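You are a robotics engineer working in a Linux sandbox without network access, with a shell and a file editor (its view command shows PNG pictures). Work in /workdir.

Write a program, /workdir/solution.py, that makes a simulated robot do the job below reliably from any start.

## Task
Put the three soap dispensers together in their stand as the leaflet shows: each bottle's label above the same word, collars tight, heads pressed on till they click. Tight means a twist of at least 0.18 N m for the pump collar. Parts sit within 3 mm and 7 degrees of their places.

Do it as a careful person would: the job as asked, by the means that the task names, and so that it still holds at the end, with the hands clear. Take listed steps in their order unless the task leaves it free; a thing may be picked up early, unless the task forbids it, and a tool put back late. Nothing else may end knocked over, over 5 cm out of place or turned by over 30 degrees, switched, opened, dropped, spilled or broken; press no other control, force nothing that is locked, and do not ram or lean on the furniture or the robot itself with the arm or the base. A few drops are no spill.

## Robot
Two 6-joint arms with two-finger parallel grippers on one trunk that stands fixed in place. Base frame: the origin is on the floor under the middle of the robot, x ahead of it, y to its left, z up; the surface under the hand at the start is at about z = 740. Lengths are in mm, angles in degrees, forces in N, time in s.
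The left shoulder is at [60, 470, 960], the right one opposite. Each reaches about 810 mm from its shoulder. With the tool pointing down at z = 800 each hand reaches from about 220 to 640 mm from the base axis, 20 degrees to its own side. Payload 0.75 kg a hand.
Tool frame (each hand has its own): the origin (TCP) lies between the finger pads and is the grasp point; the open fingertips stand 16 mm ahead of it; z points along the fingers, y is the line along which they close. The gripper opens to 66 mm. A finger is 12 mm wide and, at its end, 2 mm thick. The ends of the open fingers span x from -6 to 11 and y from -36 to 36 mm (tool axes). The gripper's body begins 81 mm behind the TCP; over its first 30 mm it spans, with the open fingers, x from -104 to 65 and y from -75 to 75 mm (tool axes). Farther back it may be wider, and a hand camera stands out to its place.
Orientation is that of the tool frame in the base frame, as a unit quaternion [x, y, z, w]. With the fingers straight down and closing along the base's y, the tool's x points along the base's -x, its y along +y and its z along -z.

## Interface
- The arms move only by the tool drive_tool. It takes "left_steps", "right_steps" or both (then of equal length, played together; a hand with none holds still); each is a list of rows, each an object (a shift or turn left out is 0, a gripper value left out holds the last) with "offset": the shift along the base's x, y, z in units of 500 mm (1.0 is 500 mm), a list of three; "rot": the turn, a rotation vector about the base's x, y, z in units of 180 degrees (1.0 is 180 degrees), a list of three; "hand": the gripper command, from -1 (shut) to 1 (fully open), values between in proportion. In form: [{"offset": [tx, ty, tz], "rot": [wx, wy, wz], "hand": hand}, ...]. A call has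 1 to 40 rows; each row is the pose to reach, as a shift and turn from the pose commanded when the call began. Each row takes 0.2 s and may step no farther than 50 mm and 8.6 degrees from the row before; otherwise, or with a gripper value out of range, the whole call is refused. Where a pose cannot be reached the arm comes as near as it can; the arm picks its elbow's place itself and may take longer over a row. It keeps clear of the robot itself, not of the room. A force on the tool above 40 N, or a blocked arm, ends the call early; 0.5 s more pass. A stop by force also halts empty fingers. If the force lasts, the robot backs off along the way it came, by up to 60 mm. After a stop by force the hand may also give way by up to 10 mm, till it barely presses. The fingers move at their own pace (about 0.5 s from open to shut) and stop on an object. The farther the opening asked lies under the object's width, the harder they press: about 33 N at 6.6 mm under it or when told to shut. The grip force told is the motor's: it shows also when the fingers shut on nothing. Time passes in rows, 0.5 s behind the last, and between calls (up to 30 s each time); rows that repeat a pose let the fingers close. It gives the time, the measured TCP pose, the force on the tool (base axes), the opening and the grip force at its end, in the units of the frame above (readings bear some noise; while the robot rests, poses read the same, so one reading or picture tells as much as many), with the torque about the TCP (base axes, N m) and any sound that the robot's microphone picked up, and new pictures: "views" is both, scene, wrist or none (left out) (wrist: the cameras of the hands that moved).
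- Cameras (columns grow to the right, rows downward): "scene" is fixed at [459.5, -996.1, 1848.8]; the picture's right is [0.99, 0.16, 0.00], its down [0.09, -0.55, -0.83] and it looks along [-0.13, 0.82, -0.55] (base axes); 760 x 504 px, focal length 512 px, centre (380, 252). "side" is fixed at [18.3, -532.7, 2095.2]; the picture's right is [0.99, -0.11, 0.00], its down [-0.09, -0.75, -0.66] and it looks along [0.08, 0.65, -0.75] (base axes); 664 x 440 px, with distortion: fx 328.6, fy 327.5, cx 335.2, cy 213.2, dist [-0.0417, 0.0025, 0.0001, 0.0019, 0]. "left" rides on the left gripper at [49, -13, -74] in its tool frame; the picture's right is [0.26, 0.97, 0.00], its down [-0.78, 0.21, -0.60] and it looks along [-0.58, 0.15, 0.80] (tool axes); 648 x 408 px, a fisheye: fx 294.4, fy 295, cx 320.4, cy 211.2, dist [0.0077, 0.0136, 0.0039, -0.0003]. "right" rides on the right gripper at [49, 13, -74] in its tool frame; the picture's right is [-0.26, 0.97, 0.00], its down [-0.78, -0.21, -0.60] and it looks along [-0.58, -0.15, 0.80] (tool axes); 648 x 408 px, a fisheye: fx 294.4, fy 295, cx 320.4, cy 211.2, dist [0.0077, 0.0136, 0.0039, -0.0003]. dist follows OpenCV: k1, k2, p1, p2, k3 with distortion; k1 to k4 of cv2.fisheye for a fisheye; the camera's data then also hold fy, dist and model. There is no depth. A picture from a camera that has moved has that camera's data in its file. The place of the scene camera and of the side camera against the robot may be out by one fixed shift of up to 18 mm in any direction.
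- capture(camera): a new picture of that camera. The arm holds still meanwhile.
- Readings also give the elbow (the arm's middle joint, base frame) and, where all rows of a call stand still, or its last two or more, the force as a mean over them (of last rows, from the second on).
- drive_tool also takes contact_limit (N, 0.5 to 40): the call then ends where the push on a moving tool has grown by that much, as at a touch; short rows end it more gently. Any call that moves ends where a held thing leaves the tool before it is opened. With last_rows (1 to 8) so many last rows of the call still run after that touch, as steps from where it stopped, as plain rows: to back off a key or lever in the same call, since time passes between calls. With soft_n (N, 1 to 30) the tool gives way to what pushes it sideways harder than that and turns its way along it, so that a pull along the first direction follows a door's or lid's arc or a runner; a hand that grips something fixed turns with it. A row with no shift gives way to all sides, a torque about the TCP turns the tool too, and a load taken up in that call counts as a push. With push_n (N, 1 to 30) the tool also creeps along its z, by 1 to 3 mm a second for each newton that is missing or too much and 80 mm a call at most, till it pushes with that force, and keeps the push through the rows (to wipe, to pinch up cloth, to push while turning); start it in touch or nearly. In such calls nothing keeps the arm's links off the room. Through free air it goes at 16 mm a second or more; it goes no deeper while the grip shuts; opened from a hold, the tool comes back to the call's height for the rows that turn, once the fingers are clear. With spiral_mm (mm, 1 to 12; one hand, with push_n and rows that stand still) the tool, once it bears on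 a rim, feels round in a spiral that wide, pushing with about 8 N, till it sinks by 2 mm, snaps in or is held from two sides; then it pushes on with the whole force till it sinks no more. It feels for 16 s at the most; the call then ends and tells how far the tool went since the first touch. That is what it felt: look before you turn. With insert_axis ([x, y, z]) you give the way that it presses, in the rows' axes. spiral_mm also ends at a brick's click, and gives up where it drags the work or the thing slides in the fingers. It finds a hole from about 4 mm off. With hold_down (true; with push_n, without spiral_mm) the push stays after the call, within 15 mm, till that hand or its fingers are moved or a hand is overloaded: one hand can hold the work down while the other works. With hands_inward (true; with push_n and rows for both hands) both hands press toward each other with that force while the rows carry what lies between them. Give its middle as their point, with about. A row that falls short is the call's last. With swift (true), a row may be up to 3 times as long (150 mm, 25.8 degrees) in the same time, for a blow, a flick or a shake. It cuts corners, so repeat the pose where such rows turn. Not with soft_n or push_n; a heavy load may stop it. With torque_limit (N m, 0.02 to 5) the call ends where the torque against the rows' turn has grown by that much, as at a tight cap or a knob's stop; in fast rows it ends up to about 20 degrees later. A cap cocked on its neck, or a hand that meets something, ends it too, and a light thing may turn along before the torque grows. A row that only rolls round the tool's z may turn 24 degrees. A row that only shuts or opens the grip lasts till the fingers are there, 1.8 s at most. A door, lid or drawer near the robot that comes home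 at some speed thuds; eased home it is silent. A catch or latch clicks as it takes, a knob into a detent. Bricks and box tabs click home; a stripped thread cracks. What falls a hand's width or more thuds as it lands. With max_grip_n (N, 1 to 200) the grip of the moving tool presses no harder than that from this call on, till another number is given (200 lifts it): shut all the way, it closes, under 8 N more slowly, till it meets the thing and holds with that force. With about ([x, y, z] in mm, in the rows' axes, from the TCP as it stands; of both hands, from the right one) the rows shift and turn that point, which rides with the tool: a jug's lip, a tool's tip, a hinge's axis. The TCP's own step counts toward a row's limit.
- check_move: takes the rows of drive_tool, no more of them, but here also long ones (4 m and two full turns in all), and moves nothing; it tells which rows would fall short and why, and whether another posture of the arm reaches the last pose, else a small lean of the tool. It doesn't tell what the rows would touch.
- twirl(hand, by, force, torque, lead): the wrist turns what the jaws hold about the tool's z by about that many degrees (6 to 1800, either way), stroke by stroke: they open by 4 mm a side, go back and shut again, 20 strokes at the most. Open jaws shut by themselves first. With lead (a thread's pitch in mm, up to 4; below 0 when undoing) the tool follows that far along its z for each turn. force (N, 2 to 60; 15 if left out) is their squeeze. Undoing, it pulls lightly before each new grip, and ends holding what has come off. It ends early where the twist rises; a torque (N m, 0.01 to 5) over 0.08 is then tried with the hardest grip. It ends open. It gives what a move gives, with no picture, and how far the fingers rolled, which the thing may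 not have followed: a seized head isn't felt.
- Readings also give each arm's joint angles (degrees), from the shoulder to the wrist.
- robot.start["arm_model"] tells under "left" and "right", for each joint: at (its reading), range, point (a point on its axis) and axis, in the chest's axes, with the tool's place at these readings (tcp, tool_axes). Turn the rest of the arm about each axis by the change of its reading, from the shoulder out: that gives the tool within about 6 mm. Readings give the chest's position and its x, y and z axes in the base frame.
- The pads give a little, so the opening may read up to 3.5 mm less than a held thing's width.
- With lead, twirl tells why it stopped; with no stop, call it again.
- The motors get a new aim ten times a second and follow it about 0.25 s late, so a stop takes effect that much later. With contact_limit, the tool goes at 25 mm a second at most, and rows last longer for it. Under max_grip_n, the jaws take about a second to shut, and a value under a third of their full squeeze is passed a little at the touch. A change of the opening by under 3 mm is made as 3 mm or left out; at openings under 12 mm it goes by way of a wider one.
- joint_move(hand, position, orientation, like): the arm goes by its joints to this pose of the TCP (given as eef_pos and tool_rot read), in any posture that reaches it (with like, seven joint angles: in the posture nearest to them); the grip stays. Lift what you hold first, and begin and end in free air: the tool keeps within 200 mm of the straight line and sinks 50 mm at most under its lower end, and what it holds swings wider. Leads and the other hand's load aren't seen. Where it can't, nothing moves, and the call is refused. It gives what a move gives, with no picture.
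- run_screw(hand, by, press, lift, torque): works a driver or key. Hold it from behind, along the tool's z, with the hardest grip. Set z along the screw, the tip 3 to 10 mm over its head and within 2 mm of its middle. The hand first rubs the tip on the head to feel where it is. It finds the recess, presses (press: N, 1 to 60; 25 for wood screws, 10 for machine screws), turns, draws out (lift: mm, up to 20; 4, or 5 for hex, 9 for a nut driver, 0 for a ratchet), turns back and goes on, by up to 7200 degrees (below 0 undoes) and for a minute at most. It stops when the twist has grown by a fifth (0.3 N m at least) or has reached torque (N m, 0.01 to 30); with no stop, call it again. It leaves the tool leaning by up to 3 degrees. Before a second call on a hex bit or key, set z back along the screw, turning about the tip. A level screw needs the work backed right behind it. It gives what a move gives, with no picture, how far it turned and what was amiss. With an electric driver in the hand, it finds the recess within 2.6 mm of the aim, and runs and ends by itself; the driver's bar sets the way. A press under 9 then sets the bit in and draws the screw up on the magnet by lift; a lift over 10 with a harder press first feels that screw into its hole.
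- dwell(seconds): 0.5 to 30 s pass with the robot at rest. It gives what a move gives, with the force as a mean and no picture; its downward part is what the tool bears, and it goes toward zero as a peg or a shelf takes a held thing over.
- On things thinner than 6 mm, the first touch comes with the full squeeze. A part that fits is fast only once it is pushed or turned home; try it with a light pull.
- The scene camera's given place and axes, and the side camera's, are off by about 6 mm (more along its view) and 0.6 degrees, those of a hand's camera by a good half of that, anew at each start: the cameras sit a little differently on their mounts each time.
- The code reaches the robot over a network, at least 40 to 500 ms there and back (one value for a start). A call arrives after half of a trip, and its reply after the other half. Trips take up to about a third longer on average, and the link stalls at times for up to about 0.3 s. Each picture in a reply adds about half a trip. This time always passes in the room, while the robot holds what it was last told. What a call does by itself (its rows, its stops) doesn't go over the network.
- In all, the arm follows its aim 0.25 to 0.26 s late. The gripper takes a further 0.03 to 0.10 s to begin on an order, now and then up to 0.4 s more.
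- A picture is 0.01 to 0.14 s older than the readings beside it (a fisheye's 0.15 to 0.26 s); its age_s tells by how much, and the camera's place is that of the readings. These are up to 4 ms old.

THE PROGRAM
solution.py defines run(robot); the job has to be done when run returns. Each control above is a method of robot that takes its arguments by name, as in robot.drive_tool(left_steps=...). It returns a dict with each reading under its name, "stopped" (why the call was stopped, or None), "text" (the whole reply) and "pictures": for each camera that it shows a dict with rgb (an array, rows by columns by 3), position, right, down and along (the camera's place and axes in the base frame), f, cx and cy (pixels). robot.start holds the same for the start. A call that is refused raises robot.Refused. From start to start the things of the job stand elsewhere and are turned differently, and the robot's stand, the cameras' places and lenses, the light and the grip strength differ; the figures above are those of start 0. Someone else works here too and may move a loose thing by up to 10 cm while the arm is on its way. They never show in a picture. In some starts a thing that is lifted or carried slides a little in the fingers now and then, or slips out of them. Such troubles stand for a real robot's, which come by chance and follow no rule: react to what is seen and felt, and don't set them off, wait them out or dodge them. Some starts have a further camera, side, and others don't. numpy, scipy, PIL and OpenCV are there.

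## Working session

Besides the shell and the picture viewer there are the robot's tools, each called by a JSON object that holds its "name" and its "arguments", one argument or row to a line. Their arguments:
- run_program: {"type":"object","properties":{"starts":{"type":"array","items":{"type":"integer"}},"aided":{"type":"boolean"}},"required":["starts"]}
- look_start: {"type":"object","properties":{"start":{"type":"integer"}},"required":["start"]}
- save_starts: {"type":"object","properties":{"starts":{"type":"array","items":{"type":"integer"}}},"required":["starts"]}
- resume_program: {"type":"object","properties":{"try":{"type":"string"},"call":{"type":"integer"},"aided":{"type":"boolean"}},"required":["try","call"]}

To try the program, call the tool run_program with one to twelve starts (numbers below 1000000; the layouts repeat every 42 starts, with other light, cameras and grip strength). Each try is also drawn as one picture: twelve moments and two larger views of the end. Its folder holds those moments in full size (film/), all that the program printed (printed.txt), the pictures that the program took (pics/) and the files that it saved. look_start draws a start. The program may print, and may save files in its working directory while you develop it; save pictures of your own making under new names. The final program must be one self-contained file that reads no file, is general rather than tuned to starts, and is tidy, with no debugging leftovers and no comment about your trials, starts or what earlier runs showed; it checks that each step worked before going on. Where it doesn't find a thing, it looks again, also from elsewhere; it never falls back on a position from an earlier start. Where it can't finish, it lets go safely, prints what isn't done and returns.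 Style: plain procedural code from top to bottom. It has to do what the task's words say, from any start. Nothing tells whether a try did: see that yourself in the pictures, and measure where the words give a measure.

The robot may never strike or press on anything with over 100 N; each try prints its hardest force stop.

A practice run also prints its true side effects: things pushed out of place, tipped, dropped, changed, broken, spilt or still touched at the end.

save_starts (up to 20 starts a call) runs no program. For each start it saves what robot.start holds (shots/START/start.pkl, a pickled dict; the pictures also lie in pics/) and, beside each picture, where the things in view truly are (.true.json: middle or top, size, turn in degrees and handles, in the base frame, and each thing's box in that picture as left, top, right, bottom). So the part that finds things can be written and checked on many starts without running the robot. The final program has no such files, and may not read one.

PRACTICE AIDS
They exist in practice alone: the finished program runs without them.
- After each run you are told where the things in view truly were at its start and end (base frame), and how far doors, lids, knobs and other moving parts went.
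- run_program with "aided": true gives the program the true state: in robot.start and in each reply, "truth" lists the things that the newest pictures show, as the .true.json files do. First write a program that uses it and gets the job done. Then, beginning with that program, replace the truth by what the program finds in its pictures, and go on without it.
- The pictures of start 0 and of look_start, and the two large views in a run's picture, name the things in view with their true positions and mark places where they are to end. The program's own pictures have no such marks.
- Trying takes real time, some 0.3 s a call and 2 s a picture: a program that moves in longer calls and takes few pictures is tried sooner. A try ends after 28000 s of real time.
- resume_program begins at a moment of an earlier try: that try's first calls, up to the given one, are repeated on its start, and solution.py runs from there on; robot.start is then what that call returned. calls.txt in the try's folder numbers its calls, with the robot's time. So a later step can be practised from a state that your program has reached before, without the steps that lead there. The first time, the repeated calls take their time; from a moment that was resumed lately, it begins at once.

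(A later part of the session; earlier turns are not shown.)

```bash
cd /workdir; cat tools/h.py tools/load.py tools/devlog.py tools/mock0.py tools/build.sh tools/tab2.py; python tools/tab2.py | head -60
```

```text
import sys,pickle,json,time,os,glob
os.environ['OPENBLAS_NUM_THREADS']='1'
for _f in sorted(glob.glob('/workdir/src/*.py')): exec(compile(open(_f).read(),_f,'exec'))
exec(open('/workdir/tools/load.py').read())
np.set_printoptions(precision=2,suppress=True,linewidth=200)
def reset():
    S.clear(); S.update({k:{} for k in ('q','mount','view')})
    for k,n in (('offset',6),('slack',6),('shift',3),('lean',3)): S[k]={h:np.zeros(n) for h in HANDS}
def replay(d,upto=10**9,frm=0):
    reset(); V=[]; L=load(d)
    for l in L:
        if l[1]=='note' or l[0]>upto: continue
        o=l[3]
        if 'left_eef_pos' not in o: continue
        for c,p in o['pictures'].items():
            if c in HANDS: p['rgb']=rgb(p)
        take(o)
        for h in HANDS:
            if h in o['pictures']: v=S['view'][h]; v['n']=l[0]; v['file']=o['pictures'][h]['file']; V.append(v)
    return L,V
def truths(L):
    T={}
    for l in L:
        if l[1]!='note':
            for t in l[3].get('truth') or []: T.setdefault((t['name'],tuple(t['centre'])),t)
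    return list(T.values())
def show(ims,cols,name='a',sc=1.,r=True):
    ims=[cv2.resize(np.ascontiguousarray(i[::-1,::-1] if r else i),None,fx=sc,fy=sc,interpolation=cv2.INTER_CUBIC) if sc!=1 else (i[::-1,::-1] if r else i) for i in ims]
    ims=[np.dstack([i]*3) if i.ndim==2 else i for i in ims]
    h=max(i.shape[0] for i in ims);w=max(i.shape[1] for i in ims);M=np.zeros((h*-(-len(ims)//cols),w*cols,3),np.uint8)
    for k,i in enumerate(ims): M[k//cols*h:k//cols*h+i.shape[0],k%cols*w:k%cols*w+i.shape[1]]=np.clip(i,0,255)
    Image.fromarray(M).save(f'/workdir/view/{name}.png')
def calibrated(d,upto=10**9,nsurvey=10):
    L,V=replay(d,upto); f=d+'/cal.pkl'
    if os.path.exists(f): S.update(pickle.load(open(f,'rb')))
    else:
        Vs=[v for v in V if v['n']<=nsurvey]; calibrate(Vs,matched_rays(Vs)); pickle.dump({k:S[k] for k in ('offset','shift','lean')},open(f,'wb'))
    for v in V: aim_view(v)
    return L,V
def rectify(v,c,half,px,up=UP):
    """virtual pinhole looking at c, with world-up up; half-width in mm at c"""
    w=unit(c-v['eye']); r=unit(np.cross(w,up)) if abs(w@up)<.97 else unit(np.cross(w,v['axes'][:,1])); dn=np.cross(w,r); s=np.linspace(-half,half,px)
    return cv2.remap(v['rgb'],*project(v,c+s[None,:,None]*r+s[:,None,None]*dn).astype(np.float32).transpose(2,0,1),cv2.INTER_CUBIC)
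KIND={'seal':'seal','collar':'collar','spring':'spring','head':'head','soap':'pump','bottle':'bottle','stand':'stand'}
def from_truth(t):
    k=[v for n,v in KIND.items() if n in t['name']][0]; p=np.array(t['centre'],float); p[2]=t['foot_top_z'][0] if k!='pump' else t['foot_top_z'][1]-29
    yaw=(t['yaw'] or 0)+(-90 if k in('stand','bottle','head') else 0)
    return new_thing(k,p,rot_z(yaw))
def overlay(v,things,c,half,px,covers=()):
    im=rectify(v,c,half,px); w=unit(c-v['eye']); r=unit(np.cross(w,UP)) if abs(w@UP)<.97 else unit(np.cross(w,v['axes'][:,1])); dn=np.cross(w,r)
    for t in things:
        P=seen_outline(t,v,covers)[0]-v['eye']; P=P/(P@w)[:,None]*norm(c-v['eye']); uv=(np.stack([P@r,P@dn],1)/half+1)/2*(px-1)
        for u in uv.round().astype(int):
            if 0<=u[0]<px and 0<=u[1]<px: im[u[1],u[0]]=(0,255,255)
    return im
def logged(d):
    L,V=replay(d); S.update([l[3] for l in L if l[1]=='note' and l[2]=='cal'][0])
    for v in V: aim_view(v)
    return L,V
def view_at(V,n,h=None): return [v for v in V if v['n']<=n and (h is None or v['hand']==h)][-1]
import pickle,glob,json,numpy as np
from PIL import Image
def load(d):
    L=[];f=open(d+'/log.pkl','rb')
    while True:
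        try: L.append(pickle.load(f))
        except (EOFError,pickle.UnpicklingError): break
    files={c:sorted(glob.glob(f'{d}/pics/*_{c}.png'),key=lambda s:int(s.split('/')[-1].split('_')[0])) for c in ('left','right','scene','side')}
    for l in L:
        if l[1]!='note':
            for c,p in l[3]['pictures'].items():
                if files[c]: p['file']=files[c].pop(0)
    return L
def rgb(p): return np.array(Image.open(p['file']).convert('RGB'))
import pickle as _pk, time as _tm
np.set_printoptions(precision=2,suppress=True,linewidth=200)
class Logged:
    def __init__(s,robot):
        s.r=robot; s.Refused=robot.Refused; s.start=robot.start; s.f=open('log.pkl','wb'); s.n=0; s.truth=robot.start.get('truth'); s.put('start',{},robot.start); s.last=robot.start
    def put(s,name,kw,o):
        d={k:v for k,v in o.items() if k not in('pictures',)}
        d['pictures']={c:{k:v for k,v in p.items() if k!='rgb'} for c,p in o.get('pictures',{}).items()}
        _pk.dump((s.n,name,kw,d,_tm.time(),_tm.process_time()),s.f); s.f.flush()
    def note(s,tag,data):
        _pk.dump((s.n,'note',tag,data,_tm.time(),_tm.process_time()),s.f); s.f.flush()
    def __getattr__(s,name):
        def f(**kw):
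            o=getattr(s.r,name)(**kw); s.n+=1; s.put(name,kw,o)
            if 'truth' in o: s.truth=o['truth']
            s.last=o
            return o
        return f
import sys,os,pickle,copy
os.environ['OPENBLAS_NUM_THREADS']='1'
exec(open('/workdir/solution.py').read()); exec(open('/workdir/tools/load.py').read())
os.makedirs('/tmp/mock',exist_ok=True); d=os.path.abspath(sys.argv[1]); os.chdir('/tmp/mock'); open('dev.txt','w')
L=load(d); T={}
for l in L[:11]:
    for t in l[3].get('truth') or []: T[t['name'],tuple(t['centre'])]=t
class M:
    class Refused(Exception): pass
    def __init__(s):
        s.start=L[0][3]; s.o=dict(s.start); s.t=0; s.rel={}
        for h in HANDS:
            s.start['pictures'][h]['rgb']=np.zeros((408,648,3),np.uint8)
        s.c={h:(np.array(s.o[h+'_eef_pos']),Rotation.from_quat(s.o[h+'_tool_rot']).as_matrix()) for h in HANDS}; s.c0=dict(s.c)
    def drive_tool(s,views=None,**kw):
        o=dict(s.o,pictures={},stopped=None,text='',truth=list(T.values()))
        for h in HANDS:
            rows=kw.get(h+'_steps')
            if not rows: continue
            assert 1<=len(rows)<=40,len(rows); p0,R0=s.c[h]; n=len(rows)
            for r in rows:
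                p,R=p0+500*np.array(r['offset']),rot(180*np.array(r['rot']))@R0; a=rotvec(R@s.c[h][1].T)
                assert norm(p-s.c[h][0])<50 and (norm(a)<8.6 or norm(a)<24 and norm(np.cross(a,R[:,2]))<.5),(norm(p-s.c[h][0]),a)
                s.c[h]=p,R
                if 'hand' in r: o[h+'_opening']=33*(r['hand']+1) or 50
            o[h+'_eef_pos']=list(p); o[h+'_tool_rot']=list(Rotation.from_matrix(R).as_quat())
            if views:
                pic=dict(s.start['pictures'][h]); D=R@s.c0[h][1].T
                for k in('right','down','along'): pic[k]=D@pic[k]
                pic['position']=p+D@(np.array(pic['position'])-s.c0[h][0]); o['pictures'][h]=pic
        s.t+=.2*n+.8; o['clock']=s.t; s.o=o; return o
def fit(t,*a,**k): return dict(t,score=.6,count=100)
def calibrate(*a): pass
def matched_rays(*a): pass
run(M())
#!/bin/bash
# usage: build.sh expfile
cd /workdir; cat src/*.py tools/devlog.py exp/common.py "$@" > solution.py; python -m py_compile solution.py && wc -l solution.py
import json,glob,numpy as np
for s in range(42):
    T={}
    for f in glob.glob(f'shots/{s}/pics/*.true.json'):
        d=json.load(open(f)); d=d if isinstance(d,list) else d.get('things',d)
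        for t in d:
            T[(t['name'],tuple(t.get('centre',t.get('top',[0,0,0]))))]=t
    def g(n): return [t for k,t in T.items() if n in k[0]]
    st=g('stand'); 
    print(s,'ST',[(t['centre'][:2],t.get('yaw')) for t in st],'P',[t['centre'][:2] for t in g('pump') if t['size'][2]>80][:3],'B',[(t['centre'],t.get('tilt',0)) for t in g('bottle')])
print(sorted({k[0] for k in T}))
print(list(T.values())[0])
0 ST [([570.0, 168.0], -107.0)] P [[543.0, -43.0], [542.0, -98.0], [542.0, -153.0]] B [([611.0, 353.0, 805.0], 0), ([601.0, 712.0, 765.0], 90), ([432.0, 260.0, 805.0], 0)]
1 ST [([466.0, 189.0], -101.0)] P [[549.0, -55.0], [549.0, -110.0], [549.0, -165.0]] B [([587.0, 471.0, 805.0], 0), ([608.0, 681.0, 765.0], 90), ([374.0, 397.0, 805.0], 0)]
2 ST [([520.0, 138.0], -91.0)] P [[556.0, -97.0], [555.0, -152.0], [554.0, -207.0]] B [([566.0, 468.0, 805.0], 0), ([476.0, 319.0, 805.0], 0), ([365.0, 310.0, 805.0], 0)]
3 ST [([504.0, -15.0], -90.0)] P [[545.0, -250.0], [546.0, -305.0], [546.0, -360.0]] B [([545.0, 306.0, 805.0], 0), ([608.0, 391.0, 805.0], 0), ([448.0, 291.0, 805.0], 0)]
4 ST [([506.0, 247.0], 86.0)] P [[552.0, -25.0], [551.0, -80.0], [550.0, -135.0]] B [([381.0, 564.0, 805.0], 0), ([508.0, 526.0, 805.0], 0), ([324.0, 329.0, 805.0], 0)]
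5 ST [([463.0, -73.0], -91.0)] P [[499.0, -308.0], [499.0, -363.0], [498.0, -418.0]] B [([563.0, 33.0, 805.0], 0), ([464.0, 458.0, 765.0], 90), ([363.0, 97.0, 805.0], 0)]
6 ST [([477.0, -34.0], -92.0)] P [[509.0, -270.0], [507.0, -325.0], [505.0, -380.0]] B [([561.0, 265.0, 805.0], 0), ([380.0, 384.0, 805.0], 0), ([299.0, 42.0, 805.0], 0)]
7 ST [([512.0, 159.0], -91.0)] P [[547.0, -77.0], [546.0, -132.0], [545.0, -187.0]] B [([333.0, 337.0, 805.0], 0), ([543.0, 588.0, 805.0], 0), ([375.0, 505.0, 805.0], 0)]
8 ST [([595.0, 260.0], 97.0)] P [[548.0, -58.0], [548.0, -113.0], [548.0, -168.0]] B [([352.0, 490.0, 805.0], 0), ([530.0, 517.0, 805.0], 0), ([428.0, 495.0, 805.0], 0)]
9 ST [([510.0, 112.0], -90.0)] P [[548.0, -124.0], [547.0, -179.0], [547.0, -234.0]] B [([588.0, 437.0, 805.0], 0), ([571.0, 544.0, 805.0], 0), ([613.0, 255.0, 805.0], 0)]
10 ST [([511.0, 99.0], 0.0)] P [[568.0, -47.0], [569.0, -102.0], [569.0, -157.0]] B [([331.0, 509.0, 805.0], 0), ([573.0, 495.0, 805.0], 0), ([571.0, 590.0, 805.0], 0)]
11 ST [([445.0, 70.0], 73.0)] P [[505.0, -159.0], [504.0, -213.0], [502.0, -268.0]] B [([557.0, 452.0, 805.0], 0), ([466.0, 513.0, 805.0], 0), ([436.0, 410.0, 805.0], 0)]
12 ST [([519.0, 221.0], -92.0)] P [[549.0, -15.0], [547.0, -70.0], [545.0, -125.0]] B [([361.0, 483.0, 805.0], 0), ([415.0, 621.0, 805.0], 0), ([522.0, 466.0, 805.0], 0)]
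13 ST [([529.0, 39.0], 94.0)] P [[547.0, -158.0], [548.0, -213.0], [548.0, -268.0]] B [([353.0, 162.0, 805.0], 0), ([472.0, 602.0, 765.0], 90), ([619.0, 120.0, 805.0], 0)]
14 ST [([516.0, 4.0], -91.0)] P [[554.0, -231.0], [553.0, -286.0], [553.0, -341.0]] B [([494.0, 191.0, 805.0], 0), ([473.0, 401.0, 805.0], 0), ([322.0, 128.0, 805.0], 0)]
15 ST [([612.0, 137.0], -89.0)] P [[566.0, -58.0], [566.0, -113.0], [566.0, -168.0]] B [([466.0, 616.0, 805.0], 0), ([490.0, 318.0, 805.0], 0), ([351.0, 432.0, 805.0], 0)]
16 ST [([523.0, 95.0], -89.0)] P [[568.0, -139.0], [569.0, -194.0], [571.0, -249.0]] B [([442.0, 358.0, 805.0], 0), ([447.0, 494.0, 805.0], 0), ([332.0, 358.0, 805.0], 0)]
17 ST [([522.0, -23.0], 95.0)] P [[507.0, -278.0], [508.0, -333.0], [509.0, -388.0]] B [([396.0, 343.0, 805.0], 0), ([612.0, 186.0, 794.0], 45), ([374.0, -134.0, 805.0], 0)]
18 ST [([520.0, 178.0], -91.0)] P [[557.0, -58.0], [556.0, -113.0], [555.0, -168.0]] B [([400.0, 534.0, 805.0], 0), ([356.0, 441.0, 805.0], 0), ([407.0, 239.0, 805.0], 0)]
19 ST [([515.0, -20.0], -90.0)] P [[555.0, -255.0], [555.0, -310.0], [555.0, -365.0]] B [([417.0, 370.0, 805.0], 0), ([558.0, 286.0, 805.0], 0), ([610.0, 0.0, 805.0], 0)]
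20 ST [([521.0, 22.0], -88.0)] P [[568.0, -212.0], [569.0, -267.0], [571.0, -322.0]] B [([620.0, 410.0, 805.0], 0), ([482.0, 394.0, 805.0], 0), ([318.0, 258.0, 805.0], 0)]
21 ST [([585.0, 99.0], 102.0)] P [[560.0, -197.0], [560.0, -252.0], [559.0, -307.0]] B [([579.0, 330.0, 805.0], 0), ([408.0, 456.0, 805.0], 0), ([559.0, 557.0, 765.0], 90)]
22 ST [([565.0, 214.0], -89.0)] P [[610.0, -20.0], [611.0, -75.0], [613.0, -130.0]] B [([672.0, 395.0, 805.0], 0), ([461.0, 601.0, 805.0], 0), ([446.0, 272.0, 805.0], 0)]
23 ST [([517.0, -17.0], -91.0)] P [[554.0, -253.0], [553.0, -308.0], [553.0, -363.0]] B [([387.0, 299.0, 805.0], 0), ([442.0, 396.0, 805.0], 0), ([619.0, 340.0, 805.0], 0)]
24 ST [([476.0, 330.0], -84.0)] P [[543.0, 27.0], [543.0, -28.0], [543.0, -83.0]] B [([612.0, 441.0, 805.0], 0), ([583.0, 660.0, 805.0], 0), ([318.0, 533.0, 805.0], 0)]
25 ST [([517.0, 63.0], -92.0)] P [[550.0, -173.0], [548.0, -228.0], [547.0, -283.0]] B [([507.0, 361.0, 805.0], 0), ([391.0, 303.0, 805.0], 0), ([618.0, 87.0, 805.0], 0)]
26 ST [([518.0, -13.0], -89.0)] P [[561.0, -247.0], [562.0, -302.0], [563.0, -357.0]] B [([462.0, 397.0, 805.0], 0), ([619.0, 268.0, 805.0], 0), ([500.0, 185.0, 805.0], 0)]
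27 ST [([510.0, 157.0], -90.0)] P [[551.0, -78.0], [551.0, -133.0], [551.0, -188.0]] B [([539.0, 452.0, 805.0], 0), ([512.0, 544.0, 805.0], 0), ([604.0, 325.0, 805.0], 0)]
28 ST [([509.0, 80.0], -89.0)] P [[552.0, -154.0], [553.0, -209.0], [554.0, -264.0]] B [([455.0, 386.0, 805.0], 0), ([479.0, 548.0, 800.0], 15), ([314.0, 79.0, 805.0], 0)]
29 ST [([556.0, 207.0], 115.0)] P [[556.0, -55.0], [556.0, -110.0], [557.0, -165.0]] B [([463.0, 391.0, 805.0], 0), ([522.0, 696.0, 765.0], 90), ([565.0, 513.0, 805.0], 0)]
30 ST [([564.0, 120.0], -92.0)] P [[597.0, -117.0], [596.0, -171.0], [594.0, -226.0]] B [([616.0, 522.0, 805.0], 0), ([374.0, 391.0, 805.0], 0), ([655.0, 196.0, 805.0], 0)]
31 ST [([512.0, -76.0], -179.0)] P [[546.0, -274.0], [545.0, -329.0], [545.0, -384.0]] B [([496.0, 91.0, 805.0], 0), ([618.0, 120.0, 805.0], 0), ([581.0, 363.0, 805.0], 0)]
32 ST [([417.0, 202.0], 5.0)] P [[561.0, -66.0], [562.0, -121.0], [562.0, -176.0]] B [([618.0, 381.0, 805.0], 0), ([347.0, 436.0, 805.0], 0), ([422.0, 564.0, 805.0], 0)]
33 ST [([558.0, 135.0], -90.0)] P [[598.0, -100.0], [598.0, -155.0], [598.0, -210.0]] B [([419.0, 444.0, 805.0], 0), ([496.0, 574.0, 805.0], 0), ([654.0, 87.0, 805.0], 0)]
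34 ST [([516.0, 120.0], -92.0)] P [[548.0, -116.0], [546.0, -171.0], [544.0, -226.0]] B [([586.0, 352.0, 805.0], 0), ([612.0, 242.0, 805.0], 0), ([308.0, 203.0, 805.0], 0)]
35 ST [([521.0, 149.0], -92.0)] P [[552.0, -87.0], [550.0, -142.0], [548.0, -197.0]] B [([616.0, 268.0, 805.0], 0), ([517.0, 665.0, 765.0], 90), ([470.0, 579.0, 805.0], 0)]
36 ST [([509.0, 68.0], -89.0)] P [[554.0, -166.0], [555.0, -221.0], [556.0, -276.0]] B [([664.0, 174.0, 795.0], 42), ([512.0, 354.0, 805.0], 0), ([547.0, 468.0, 805.0], 0)]
37 ST [([514.0, -67.0], -89.0)] P [[557.0, -302.0], [558.0, -357.0], [558.0, -412.0]] B [([604.0, 187.0, 805.0], 0), ([584.0, 351.0, 805.0], 0), ([516.0, 145.0, 805.0], 0)]
38 ST [([515.0, -20.0], -90.0)] P [[555.0, -255.0], [555.0, -310.0], [555.0, -365.0]] B [([626.0, 155.0, 805.0], 0), ([508.0, 416.0, 805.0], 0), ([622.0, -45.0, 805.0], 0)]
39 ST [([523.0, 208.0], -89.0)] P [[566.0, -26.0], [567.0, -81.0], [568.0, -136.0]] B [([613.0, 511.0, 805.0], 0), ([595.0, 599.0, 805.0], 0), ([307.0, 333.0, 805.0], 0)]
40 ST [([516.0, 85.0], -89.0)] P [[559.0, -150.0], [559.0, -205.0], [560.0, -260.0]] B [([489.0, 276.0, 805.0], 0), ([311.0, 371.0, 805.0], 0), ([615.0, 33.0, 805.0], 0)]
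41 ST [([474.0, 91.0], -92.0)] P [[505.0, -145.0], [503.0, -200.0], [501.0, -255.0]] B [([498.0, 601.0, 765.0], 90), ([333.0, 360.0, 805.0], 0), ([293.0, 106.0, 805.0], 0)]
['blue dispenser bottle', 'dispenser stand', 'green dispenser bottle', 'neck seal', 'orange dispenser bottle', 'pump collar', 'pump head', 'pump spring', 'soap pump']
{'name': 'dispenser stand', 'centre': [474.0, 91.0, 769.0], 'size': [270.0, 80.0, 34.0], 'yaw': -92.0, 'tilt': 0, 'foot_top_z': [752.0, 786.0], 'box': [119, 86, 308, 196]}
```

View /workdir/start0/pics/000_scene.png

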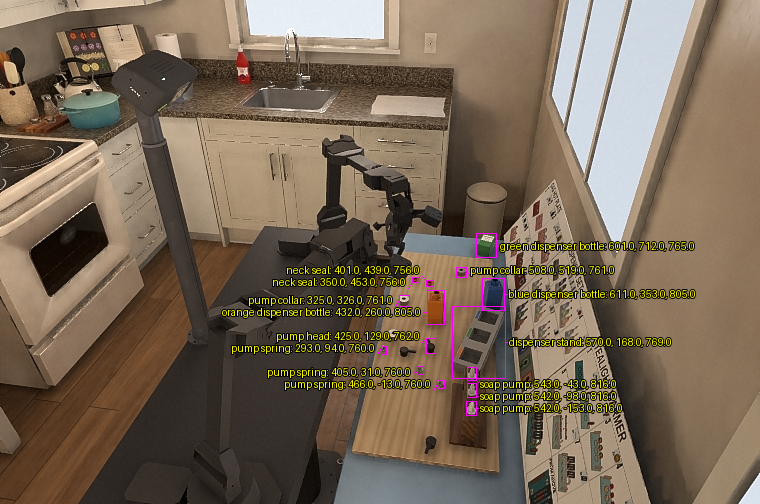

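View /workdir/view/a.png

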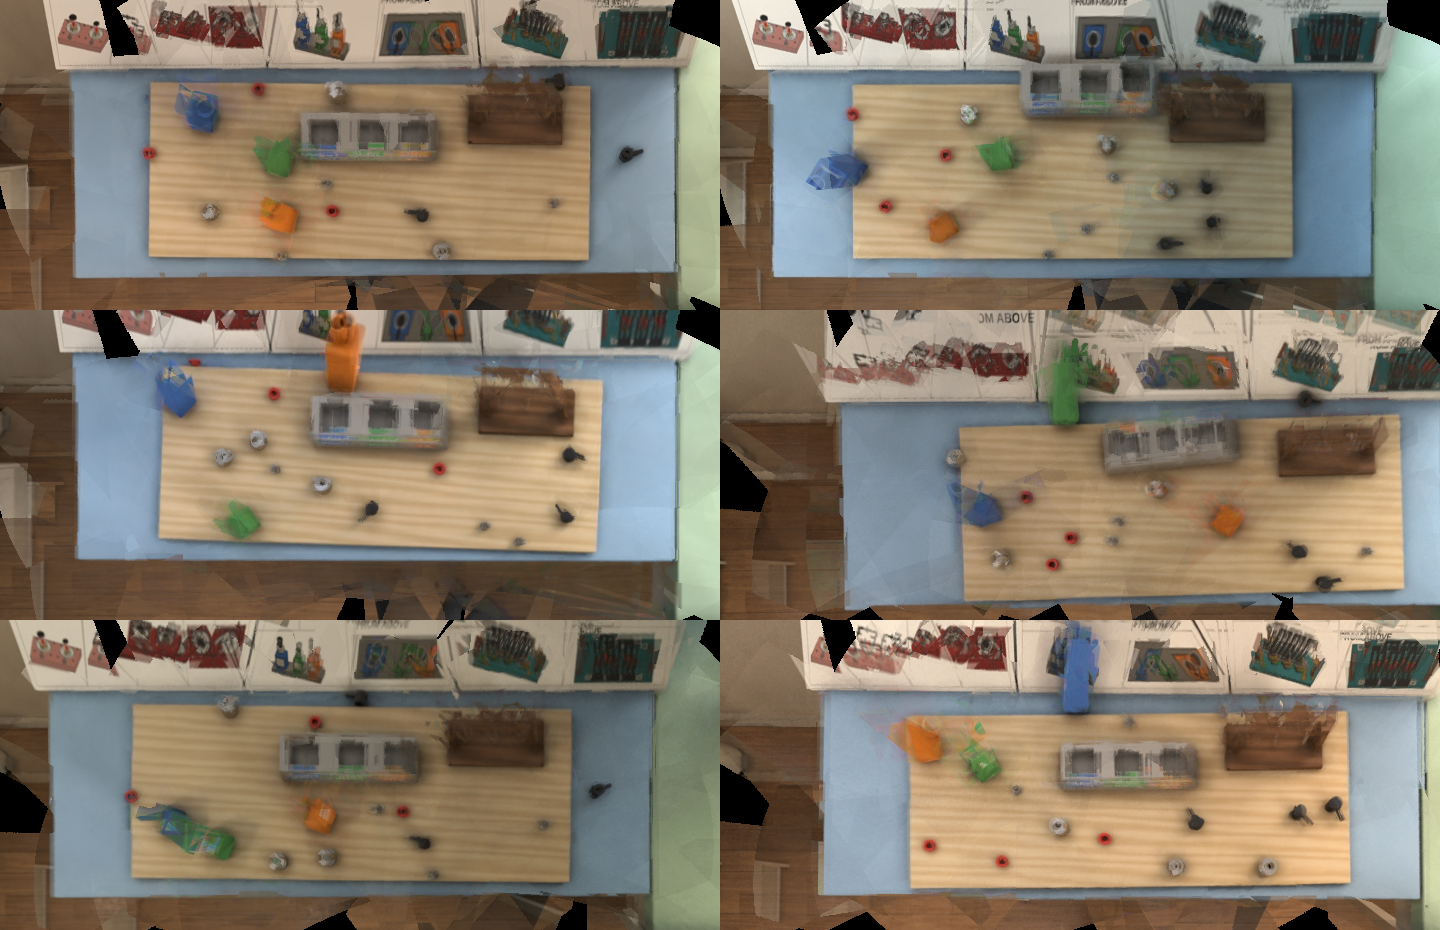

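```bash
cd /workdir; cat exp/e3.py | head -60; for d in runs/010_*; do echo == $d; ls $d; head -30 $d/dev.txt; done
```

```text
def in_world(t,hand):
    p,R=pose(hand); t['p'],t['R']=p+R@t['hold']['p'],R@t['hold']['R']
def keep_hold(t,p,R): t['hold']=dict(p=R.T@(t['p']-p),R=R.T@t['R'])
def pick(t,plan):
    h=plan['hand']; park(OTHER[h]); pt=contact_on_tool(t); k=t['kind']
    R=t['R']@plan['grip']; c=on_thing(t,contact_on_thing(t))
    travel(h,joints_for(h,c+45*UP,R,pt),gap=66,views='wrist'); cov=[u for u in S['things'] if u['kind']=='rack']
    f=fit(t,[S['view'][h]],[2,2,.7,0,0,2*(k in('bottle','head'))],cov); log('look',k,h,'tilt %.0f'%tilt_of(-R),f['p']-t['p'],'%.2f'%f['score']); t.update(f)
    if f['score']<.4: raise Trouble('lost '+k)
    R=t['R']@plan['grip']; c=on_thing(t,contact_on_thing(t))
    slide(h,c+(2 if k=='seal' else 1)*UP,R,pt,speed=15,gap=wide_gap(t)); n=S['robot'].n; settle(h,c,R,pt,1.5,1 if k=='seal' else 2); log('settle',S['robot'].n-n,place_of(h,pt)-c)
    o=hold_still(h,0,max_grip_n=GRIPS[k][3]); log('grip',opening(h),o[h+'_grip_force'],extra(o))
    if opening(h)<GRIPS[k][0]-5:
        slide(h,place_of(h)+120*UP,pose(h)[1],gap=66,views='wrist'); u=min([from_truth(u) for u in S['robot'].truth if from_truth(u)['kind']==k and min(norm(from_truth(u)['p']-w['p']) for w in S['things'])>20],key=lambda u:norm(u['p']-t['p']),default=None)
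        if u is None: raise Trouble('gone')
        t.update(p=u['p']+S['d'],R=u['R']); t.update(fit(t,[S['view'][h]],[4,4,.5,0,0,2])); plan.update(plan_transfer(t,[(plan['p'],plan['R']@rot_z(s)) for s in (SPINS if k not in('bottle','head') else [0])],around=[u for u in S['things'] if u.get('placed') or u['kind']=='stand'])); return pick(t,plan)
    keep_hold(t,*pose(h)); t['hold']['p'][1]-=(t['hold']['p']+t['hold']['R']@contact_on_thing(t))[1]; S['held'][h]=t
    if k=='pump': slide(h,place_of(h,pt)+85*UP,pose(h)[1],pt,speed=20)
def refit(t,h):
    v=S['view'][h]; in_world(t,h); t['pivot']=contact_on_thing(t); f=fit(t,[v],[1.5,.5,.7,.5,.5 if t['kind']=='seal' else 1.5,1],axes=v['tool'][1]); old=t['hold']; t.update(f); keep_hold(t,*v['tool'])
    log('in hand',t['hold']['p']-old['p'],rotvec(t['hold']['R']@old['R'].T),'%.2f %d'%(f['score'],f['count']),truth_of(t)); S['robot'].note('held',(h,dict(t)))
def put(t,plan,target,stages):
    """stages: (height of the origin over its goal, level of the critical point on the part, tolerance)"""
    h=plan['hand']; k=t['kind']; gp,gR=plan['p'],plan['R']; R=gR@t['hold']['R'].T; pt=t['hold']['p']
    side=-unit(R[:,0]*[1,1,0])*{'pump':0,'bottle':30}.get(k,24)
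    top={'pump':88,'collar':58,'bottle':38,'seal':21,'spring':40,'head':25}[k]; p=gp+top*UP; q=joints_for(h,p+side,R,pt)
    if q is None: q=joints_for(h,p,R,pt)
    travel(h,q,views='wrist')
    if S['reply']['stopped']: log(extra(S['reply']),truth_of(t)); raise Trouble('dropped')
    refit(t,h)
    f=fit(target,[S['view'][h]],[1.2,1.2,1.2,0,0,.3*(target['kind'] in('stand','bottle'))],[t]+[u for u in S['things'] if u.get('placed') and u is not target]); dd=f['p']-target['p']; log('target',target['kind'],dd,'%.2f %d'%(f['score'],f['count'])); S['robot'].note('target',(h,dict(f)))
    if f['score']>.35 and f['count']>25: target.update(f); gp=gp+dd
    if k!='bottle': gp=target['p']+{'seal':100.6,'pump':9,'collar':-12.6,'spring':18,'head':33.5}[k]*UP
    R=gR@t['hold']['R'].T
    slide(h,gp+top*UP,R,t['hold']['p'],speed=12); log(' across',place_of(h,t['hold']['p'])-gp-top*UP,'elbow %.0f'%S['q'][h][2])
    for height,level,tol in stages:
        pt=t['hold']['p']+t['hold']['R']@(level*UP); p=gp+(height+level)*UP
        o=slide(h,p,R,pt,speed=10 if tol else 6,bearing=not tol); e=place_of(h,pt)-p; n=S['robot'].n
        if tol: settle(h,p,R,pt,tol,1.8,4)
        log(' stage',height,e,S['robot'].n-n,place_of(h,pt)-p,S['reply'][h+'_ft_force'],S['slack'][h],extra(o))
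    if k=='head':
        pt=t['hold']['p']+t['hold']['R']@(16*UP)
        for F in (6,12,18,24,30):
            o=bear_down(h,F,pt,1,views='wrist'); in_world(t,h); log(' press',F,t['p']-gp,o[h+'_ft_force'],extra(o),truth_of(t))
            if 'click' in o['text'] or o['stopped']: break
    t['p'],t['R']=gp,gR
def let_go(t,h):
    o=hold_still(h,wide_gap(t)); S['held'][h]=None; t['placed']=True; slide(h,place_of(h)+38*UP,pose(h)[1],speed=15,gap=66,views='wrist')
    f=fit(t,[S['view'][h]],[1.5,1.5,3,3,3,2*(t['kind'] in('bottle','head'))],[u for u in S['things'] if u.get('placed') and u is not t and t['kind']!='spring']+[u for u in S['things'] if u['kind']=='stand'])
    log('RELEASED',t['kind'],truth_of(t),'seen',f['p']-t['p'],'%.1f %.2f'%(tilt_of(f['R']),f['score']),extra(o)); S['robot'].note('released',(h,dict(t)))
    if t['kind']=='bottle': t.update(fit(t,[S['view'][h]],[1.5,1.5,2,0,0,2]))
    elif t['kind']!='collar' and f['score']>.5: t['p']=f['p']
    if truth_of(t)[2]>25: raise Trouble('failed '+t['kind'])
def best_for(kind,p,R,around,lift,name=None):
    goals=[(p,R@rot_z(s)) for s in (SPINS if kind not in('bottle','head') else [0])]
    C=[(plan_transfer(t,goals,around=around,lift=lift),t) for t in S['things'] if t['kind']==kind and not t['tilted'] and not t.get('placed')]
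    plan,t=min(C,key=lambda c:c[0]['cost']+(40 if c[0].get('hand')=='right' else 0))
    if plan['cost']==np.inf: raise Trouble('no plan '+kind)
    return t,plan
def twist(t,st,variant):
== runs/010_start12
calls.txt
dev.txt
film
film.png
log.pkl
pics
printed.txt
solution.py
10 58s shift [-0.08 -1.59  2.47]
12 82s plan bottle 1.0042143707340945 left
14 85s look bottle left tilt 0 [ 0.51  0.21 -0.77] 0.68 z-board 0.0
17 90s settle 2 [-0.69  0.39 -0.87]
18 92s grip 49.0 33.1 []
19 94s in hand [-1.85 -0.09 -0.2 ] [ 0.25 -0.16 -0.35] 0.62 172 gap 49.0 (array([-1.1, -1.1, -0.3]), -83.0, 1, [793.0, 901.0])
20 100s in hand [ 0.18 -0.21 -0.33] [-0.04 -0.16  0.18] 0.68 171 gap 49.0 (array([ 2.6, -0.9, -3.1]), -93.0, 2, [790.0, 900.0])
20 100s target stand [-0.83  0.45  0.21] 0.65 203
22 103s settle 1 [ 0.54 -0.   -0.54]
23 123s SPIRAL bottle [ 3.77 -1.38  8.36] [14.0, -13.2, 9.5] ['the left tool went since the first touch: [-0.4, 3.1, 0.4]'] (array([-1.4,  2.9, -2.1]), -92.0, 2, [764.0, 873.0])
26 129s released bottle (array([3.4, 5.5, 6.2]), -92.0, 8, [764.0, 877.0]) []
26 129s plan seal 0.45860214666422966 left
28 136s look seal left tilt 0 [ 0.75 -0.27 -0.04] 0.69 z-board 0.2
32 142s settle 3 [-0.05 -0.42  0.08]
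33 144s grip 23.1 12.8 []
34 146s in hand [-1.1   0.03  0.35] [-0.03 -3.5  -0.05] 0.73 95 gap 23.1 (array([-0.3,  0.4, -0.4]), 153.0, 1, [794.0, 804.0])
35 150s in hand [-0.1   0.07  0.09] [-0.13 -1.05  0.  ] 0.79 95 gap 23.1 (array([ 1.5, -0.1, -0.8]), 150.0, 3, [882.0, 892.0])
35 150s target bottle [ 0.34  2.54 -0.08] 0.44 144
41 158s settle 5 [-1.44 -1.7   0.17]
42 164s SPIRAL seal [-0.48  0.65  3.85] [6.6, -4.6, 2.8] ['the left tool went since the first touch: [1.1, 2.4, -6.9]', 'stopped in row 2 (left hand): it sank and bears again, or is held from two sides; the commanded pose is now the measured one'] (array([ 4.6, -3.7,  7.8]), 170.0, 31, [870.0, 890.0])
45 171s released seal (array([ 7.1, -7. , -2.4]), 175.0, 79, [856.0, 887.0]) []
45 171s plan pump 82.0141800346631 left
47 178s look pump left tilt 35 [-0.93  0.92  0.02] 0.63 z-board 87.4
49 181s settle 1 [-1.03  0.31  0.13]
50 183s grip 10.2 32.5 []
51 186s in hand [-0.13 -0.4   0.04] [ 0.53 -1.4  -0.1 ] 0.57 166 gap 10.2 (array([ 3.2, -1.5,  0.2]), -93.0, 1, [849.0, 954.0])
52 189s in hand [ 0.31  0.18 -0.07] [-0.04 -0.45 -0.32] 0.55 166 gap 10.2 (array([2.5, 0. , 1.4]), -65.0, 1, [880.0, 986.0])
52 189s target seal [-0.52 -0.3  -0.1 ] 0.53 24
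54 192s settle 1 [-0.33 -0.35  1.21]
58 199s tube in [-0.82 -0.27 27.87]
== runs/010_start24
calls.txt
dev.txt
film
film.png
log.pkl
pics
printed.txt
solution.py
10 59s shift [-2.24 -2.24 -1.01]
12 81s plan bottle 1.6448519204404484 left
14 87s look bottle left tilt 0 [ 0.16 -0.38 -1.07] 0.56 z-board -1.8
16 91s settle 1 [ 0.38  0.16 -0.7 ]
17 92s grip 49.0 28.0 []
18 94s in hand [-0.79  0.56  0.4 ] [-0.24  0.38  0.22] 0.60 172 gap 49.0 (array([ 0. , -0.1,  1.7]), 21.0, 0, [787.0, 895.0])
19 100s in hand [ 0.04 -0.02 -0.48] [-0.2  -0.59  0.  ] 0.57 173 gap 49.0 (array([-0.7,  2.5,  1.1]), -84.0, 2, [814.0, 924.0])
19 100s target stand [-1.12  0.87  0.01] 0.59 33
23 107s settle 3 [-0.34 -0.33 -0.42]
24 111s SPIRAL bottle [ 3.48 -3.27  5.19] [7.4, -4.3, 4.6] ['the left tool went since the first touch: [-0.1, -1.3, -17.1]', 'stopped in row 2 (left hand): it sank and bears again, or is held from two sides; the commanded pose is now the measured one'] (array([-3.6,  1.6,  2.1]), -84.0, 2, [764.0, 872.0])
27 116s released bottle (array([ 1.9, -1.6,  7.3]), -84.0, 0, [764.0, 871.0]) []
27 116s plan seal 0.44851184003258854 left
29 125s look seal left tilt 0 [ 0.18 -0.05 -0.37] 0.69 z-board -0.2
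33 131s settle 3 [0.33 0.01 0.01]
34 133s grip 23.1 12.4 []
35 135s in hand [-0.76  0.04  0.69] [-0.29 -2.87 -0.35] 0.66 97 gap 23.1 (array([-1.3,  0.3,  0.7]), 21.0, 1, [795.0, 805.0])
36 138s in hand [-0.51  0.08  1.04] [-0.18 -1.45  0.23] 0.73 99 gap 23.1 (array([-2.3,  0.3,  2.4]), 12.0, 3, [883.0, 894.0])
36 138s target bottle [ 3.07 -2.21  1.28] 0.65 123
37 140s settle 0 [ 0.58 -0.07  0.23]
38 159s SPIRAL seal [ 3.29 -1.27  4.03] [3.0, -1.6, 15.8] ['the left tool went since the first touch: [1.1, -0.6, 0.2]'] (array([-2.5,  0.8,  3.7]), 14.0, 1, [865.0, 875.0])
41 164s released seal (array([-2.2,  0.6,  7.7]), 14.0, 0, [865.0, 874.0]) []
41 164s plan pump 67.19217064652408 left
43 172s look pump left tilt 24 [-0.66  1.03 -0.74] 0.63 z-board 84.8
45 175s settle 1 [-0.12 -0.34  0.25]
46 177s grip 10.0 28.3 []
47 180s in hand [-0.09 -0.47  0.74] [ 0.26 -0.62  0.02] 0.63 176 gap 10.0 (array([-0.2, -0.7,  4.8]), -91.0, 1, [848.0, 954.0])
48 184s in hand [-0.25  0.16  0.66] [-0.64 -0.3   0.44] 0.55 177 gap 10.0 (array([-1.2,  0.3,  4.3]), -69.0, 2, [874.0, 980.0])
48 184s target seal [ 0.34 -0.04  0.26] 0.76 69
49 185s settle 0 [ 0.35  0.35 -0.45]
54 194s tube in [ 0.23 -0.39 28.62]
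== runs/010_start39
calls.txt
dev.txt
film
film.png
log.pkl
pics
printed.txt
solution.py
10 55s shift [-1.08 -2.72  2.8 ]
12 79s plan bottle 20.212210602291027 left
14 84s look bottle left tilt 12 [-0.6  -0.18 -0.82] 0.57 z-board 0.6
20 92s settle 5 [ 0.17 -0.89  0.71]
21 94s grip 49.0 33.3 []
22 96s in hand [-0.33  0.75 -1.63] [-0.46  0.34 -0.3 ] 0.60 170 gap 49.0 (array([ 1. ,  0.3, -2.7]), -14.0, 1, [784.0, 892.0])
23 101s in hand [-0.21 -0.02 -0.22] [-0.17 -0.44 -0.17] 0.62 170 gap 49.0 (array([ 3.3,  1.1, -1.8]), -90.0, 2, [801.0, 910.0])
23 101s target stand [-1.38 -0.18 -0.38] 0.53 26
28 107s settle 4 [-0.29  0.21 -1.24]
29 127s SPIRAL bottle [ 2.88 -3.2   6.77] [5.9, -6.5, 9.6] ['the left tool went since the first touch: [-0.8, 0.5, -0.5]'] (array([-0.8,  4.1, -0.6]), -88.0, 1, [764.0, 871.0])
32 132s released bottle (array([2.1, 0.9, 6.2]), -88.0, 0, [764.0, 871.0]) []
32 132s plan seal 18.129280275076432 left
34 139s look seal left tilt 0 [-0.51  0.03 -0.27] 0.69 z-board -0.6
37 144s settle 2 [ 0.27 -1.15 -0.7 ]
38 146s grip 23.4 12.3 []
39 148s in hand [-0.86  0.1   0.48] [-0.27 -3.3  -0.03] 0.72 95 gap 23.4 (array([0.8, 0.5, 1.3]), -75.0, 0, [793.0, 802.0])
40 155s in hand [-0.47  0.16  0.46] [-0.19 -1.74 -0.15] 0.74 96 gap 23.4 (array([ 2.6,  0.4, -0.3]), 75.0, 2, [880.0, 890.0])
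40 155s target bottle [ 0.59 -0.59 -0.03] 0.54 124
44 160s settle 3 [-0.1  -0.47  0.33]
45 178s SPIRAL seal [ 3.45 -2.65  8.86] [-10.3, 9.4, 10.6] ['the left tool went since the first touch: [0.7, -0.2, -0.3]'] (array([ 3.1,  1.2, -0.3]), 75.0, 14, [867.0, 882.0])
48 182s released seal (array([1.5, 0.5, 6.6]), 78.0, 0, [865.0, 874.0]) []
48 182s plan pump 97.59246877405087 left
51 198s look pump left tilt 45 [-1.46 -0.47 -0.  ] 0.68 z-board 88.0
54 202s settle 2 [-0.2  -0.81 -0.93]
55 204s grip 10.1 32.6 []
56 207s in hand [-1.63 -0.69 -0.58] [-0.06 -2.88  1.01] 0.37 14 gap 10.1 (array([ 4.8, -0.1,  0.3]), -89.0, 0, [841.0, 946.0])
58 219s in hand [-0.31 -0.12 -0.15] [ 0.92 -0.76  1.24] 0.51 20 gap 10.1 (array([ 0.9, -1. ,  1.9]), -163.0, 2, [880.0, 987.0])
58 219s target seal [0. 0. 0.] 0.00 0
60 221s settle 1 [-0.43  0.4   1.77]
== runs/010_start4
calls.txt
dev.txt
film
film.png
log.pkl
pics
printed.txt
solution.py
10 56s shift [ 6.16 -6.39  2.16]
12 80s plan bottle 1.9641440359833138 left
14 84s look bottle left tilt 0 [ 1.18  0.33 -0.65] 0.66 z-board 0.7
17 89s settle 2 [-0.07  0.3  -0.1 ]
18 90s grip 49.0 33.1 []
19 92s in hand [-0.74  0.17 -0.86] [-0.01  0.08 -0.25] 0.62 172 gap 49.0 (array([-2.8,  0.7, -1.5]), -168.0, 0, [793.0, 900.0])
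20 98s in hand [-0.11 -0.07 -0.43] [-0.1  -0.57  0.05] 0.63 171 gap 49.0 (array([ 2.7,  2.6, -1.5]), 86.0, 2, [797.0, 906.0])
20 98s target stand [ 0.52  0.79 -0.58] 0.66 42
25 105s settle 4 [-0.65  0.4   0.48]
26 114s SPIRAL bottle [ 0.75 -2.33  6.38] [10.2, -8.1, 6.1] ['the left tool went since the first touch: [0.6, 1.0, -17.6]', 'stopped in row 2 (left hand): it sank and bears again, or is held from two sides; the commanded pose is now the measured one'] (array([ 1.1,  2.3, -0.2]), 86.0, 1, [764.0, 871.0])
29 119s released bottle (array([ 1.9, -0. ,  6.1]), 86.0, 0, [764.0, 871.0]) []
29 119s plan seal 0.6465265921065546 left
31 127s look seal left tilt 0 [ 1.13 -0.33  0.19] 0.69 z-board 0.7
36 134s settle 4 [-0.62 -0.5  -0.46]
37 136s grip 23.2 12.5 []
38 138s in hand [-0.86 -0.01  0.24] [-0.34 -3.34 -0.07] 0.74 91 gap 23.2 (array([-1.6,  0.4, -0. ]), 174.0, 1, [795.0, 804.0])
39 142s in hand [-0.15  0.1   0.27] [-0.16 -1.83 -0.17] 0.78 92 gap 23.2 (array([ 2.1,  2.2, -0.2]), 140.0, 3, [881.0, 891.0])
39 142s target bottle [ 0.58 -1.71  0.2 ] 0.67 133
45 149s settle 5 [-0.71  1.25 -2.78]
46 167s SPIRAL seal [ 0.8  -0.35  6.75] [-15.4, 11.0, 9.5] ['the left tool went since the first touch: [0.8, -0.6, -0.5]'] (array([ 1.5,  2. , -0.2]), 138.0, 1, [865.0, 875.0])
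49 171s released seal (array([1.3, 1.7, 6.5]), 142.0, 0, [865.0, 874.0]) []
49 171s plan pump 93.56349414876182 left
51 181s look pump left tilt 45 [ 0.22 -1.18 -0.1 ] 0.67 z-board 87.3
54 186s settle 2 [-0.15 -0.78  0.39]
55 188s grip 10.1 33.2 []
56 190s in hand [ 0.61  0.81 -1.76] [ 0.58 -6.38 -0.22] 0.50 26 gap 10.1 (array([ 6.1,  3.1, -0.4]), -91.0, 1, [841.0, 946.0])
57 195s in hand [1.33 0.76 0.43] [ 0.08  6.09 -0.02] 0.59 26 gap 10.1 (array([ 2.1, -2.3, -0.1]), -156.0, 9, [889.0, 997.0])
57 195s target seal [0. 0. 0.] 0.00 0
59 198s settle 1 [ 0.06  0.56 -1.29]
65 207s tube in [-0.4   0.26 28.89]
```

```bash
cd /workdir; grep -l -i "drag\|pull" exp/* runs/*/dev.txt runs/*/printed.txt 2>/dev/null; grep -n -i "drag\|pull\|stand" runs/009_start44/dev.txt runs/009_start44/printed.txt | head; cat exp/e2.py | tail -32; for d in runs/009_*; do echo == $d; grep -i "drag\|pull\|stand" $d/dev.txt $d/printed.txt 2>/dev/null | cut -c1-260 | head -12; done | head -120
```

```text
runs/009_start44/printed.txt:22:lift [-12.76   8.97  13.64] 38.3 [21.1, -13.7, -30.1] [{'name': 'dispenser stand', 'centre': [508.0, 141.0, 780.0], 'size': [270.0, 80.0, 34.0], 'yaw': -91.0, 'tilt': 5, 'foot_top_z': [753.0, 808.0]}]
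    if S['spy'] and h==S['spyfor']: snap(h,t['kind']+' released')
def best_for(kind,p,R,around,lift,name=None):
    goals=[(p,R@rot_z(s)) for s in (SPINS if kind not in('bottle','head') else [0])]
    C=[(plan_transfer(t,goals,around=around,lift=lift),t) for t in S['things'] if t['kind']==kind and not t['tilted'] and not t.get('placed')]
    plan,t=min(C,key=lambda c:c[0]['cost']+(40 if c[0].get('hand')=='right' else 0)); log('plan',kind,plan['cost'],plan.get('hand'))
    if plan['cost']==np.inf: raise Trouble('no plan '+kind)
    return t,plan
def run(robot):
    try: work(begin(robot))
    except Trouble as e: print(e)
def work(robot):
    park('right'); park('left'); S['spy']=False
    st=[t for t in S['things'] if t['kind']=='stand'][0]
    P=min([on_thing(st,[0,k*PITCH,6]) for k in (-1,0,1)],key=lambda p:norm(p-shoulder('right'))+1000*(norm((p-shoulder('left'))[:2])>585))
    b,plan=best_for('bottle',P,st['R'],[st],70); pick(b,plan); put(b,plan,st,28); let_go(b,plan['hand'])
    top=b['p']+107*UP; stack=[b]
    for kind,dz,entry,low,lift in (('seal',-6.4,6.4,0,35),('pump',2.6,75,-75,95),('collar',-10.9,42.5,0,70),('spring',7.1,24.5,0,50),('head',17,14.6,0,45)):
        try: t,plan=best_for(kind,b['p']+(107+dz)*UP,st['R'],stack,lift)
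        except Trouble as e: print(e); return
        h=plan['hand']; pick(t,plan)
        put(t,plan,stack[{'seal':0,'pump':1}.get(kind,2)],entry,low,20 if kind=='head' else 8)
        let_go(t,h); stack.append(t)
        if kind=='collar':
            park('right'); h='left'; c=on_thing(t,[0,0,14]); pt=np.array([0,0,9.])
            R=min([tool_frame(y) for y in SPINS],key=lambda R:pose_cost(h,c,R,pt,46,[st],40))
            travel(h,joints_for(h,c+40*UP,R,pt),views='wrist'); f=fit(t,[S['view'][h]],[1,1,3,2,2,0]); log('collar at',f['p']-t['p'],f['score'],tilt_of(f['R'])); c=on_thing(f,[0,0,12])
            slide(h,c,R,pt,speed=15,gap=46); settle(h,c,R,pt,.8,1.5)
            for i in range(3):
                o=take(robot.twirl(hand=h,by=720,force=15,torque=.3,lead=3)); log('TWIRL',place_of(h,pt)-c,opening(h),o[h+'_wrist_torque'],o['stopped'],extra(o)); S['slack'][h]*=0
                if 'twist' in ' '.join(extra(o)) or o['stopped']: break
            slide(h,place_of(h)+40*UP,pose(h)[1],speed=15,gap=66,views='wrist'); log('twirled',truth_of(t)); robot.note('released',(h,dict(t)))
    park('left'); park('right')
== runs/009_start44
runs/009_start44/printed.txt:lift [-12.76   8.97  13.64] 38.3 [21.1, -13.7, -30.1] [{'name': 'dispenser stand', 'centre': [508.0, 141.0, 780.0], 'size': [270.0, 80.0, 34.0], 'yaw': -91.0, 'tilt': 5, 'foot_top_z': [753.0, 808.0]}]
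== runs/009_start48
runs/009_start48/printed.txt:lift [ -9.78 -12.22  17.84] 38.2 [15.6, 13.2, -23.5] [{'name': 'dispenser stand', 'centre': [470.0, -45.0, 783.0], 'size': [270.0, 80.0, 34.0], 'yaw': -93.0, 'tilt': 4, 'foot_top_z': [755.0, 810.0]}]
== runs/009_start49
runs/009_start49/printed.txt:lift [-10.77   8.12  23.15] 39.0 [11.5, -9.2, -22.9] [{'name': 'dispenser stand', 'centre': [504.0, 168.0, 786.0], 'size': [270.0, 80.0, 34.0], 'yaw': -91.0, 'tilt': 4, 'foot_top_z': [760.0, 812.0]}]
== runs/009_start50
runs/009_start50/printed.txt:lift [-13.84   6.21  17.76] 38.4 [17.5, -5.6, -26.1] [{'name': 'dispenser stand', 'centre': [584.0, 258.0, 784.0], 'size': [270.0, 80.0, 34.0], 'yaw': 97.0, 'tilt': 4, 'foot_top_z': [758.0, 810.0]}]
== runs/009_start52
runs/009_start52/printed.txt:lift [-12.88  11.18  17.49] 38.2 [12.3, -11.6, -25.5] [{'name': 'dispenser stand', 'centre': [507.0, 109.0, 781.0], 'size': [270.0, 80.0, 34.0], 'yaw': -1.0, 'tilt': 5, 'foot_top_z': [752.0, 810.0]}]
== runs/009_start53
runs/009_start53/printed.txt:lift [-13.73  12.78  13.72] 38.2 [12.2, -11.9, -28.1] [{'name': 'dispenser stand', 'centre': [434.0, 80.0, 780.0], 'size': [270.0, 80.0, 34.0], 'yaw': 73.0, 'tilt': 6, 'foot_top_z': [752.0, 808.0]}]
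== runs/009_start57
== runs/009_start64
== runs/009_start66
== runs/009_start72
runs/009_start72/printed.txt:lift [-12.96   7.49  14.82] 38.4 [14.9, -9.4, -24.6] [{'name': 'dispenser stand', 'centre': [550.0, 126.0, 778.0], 'size': [270.0, 80.0, 34.0], 'yaw': -92.0, 'tilt': 4, 'foot_top_z': [751.0, 805.0]}]grep: runs/009_start44/dev.txt: No such file or directory
```

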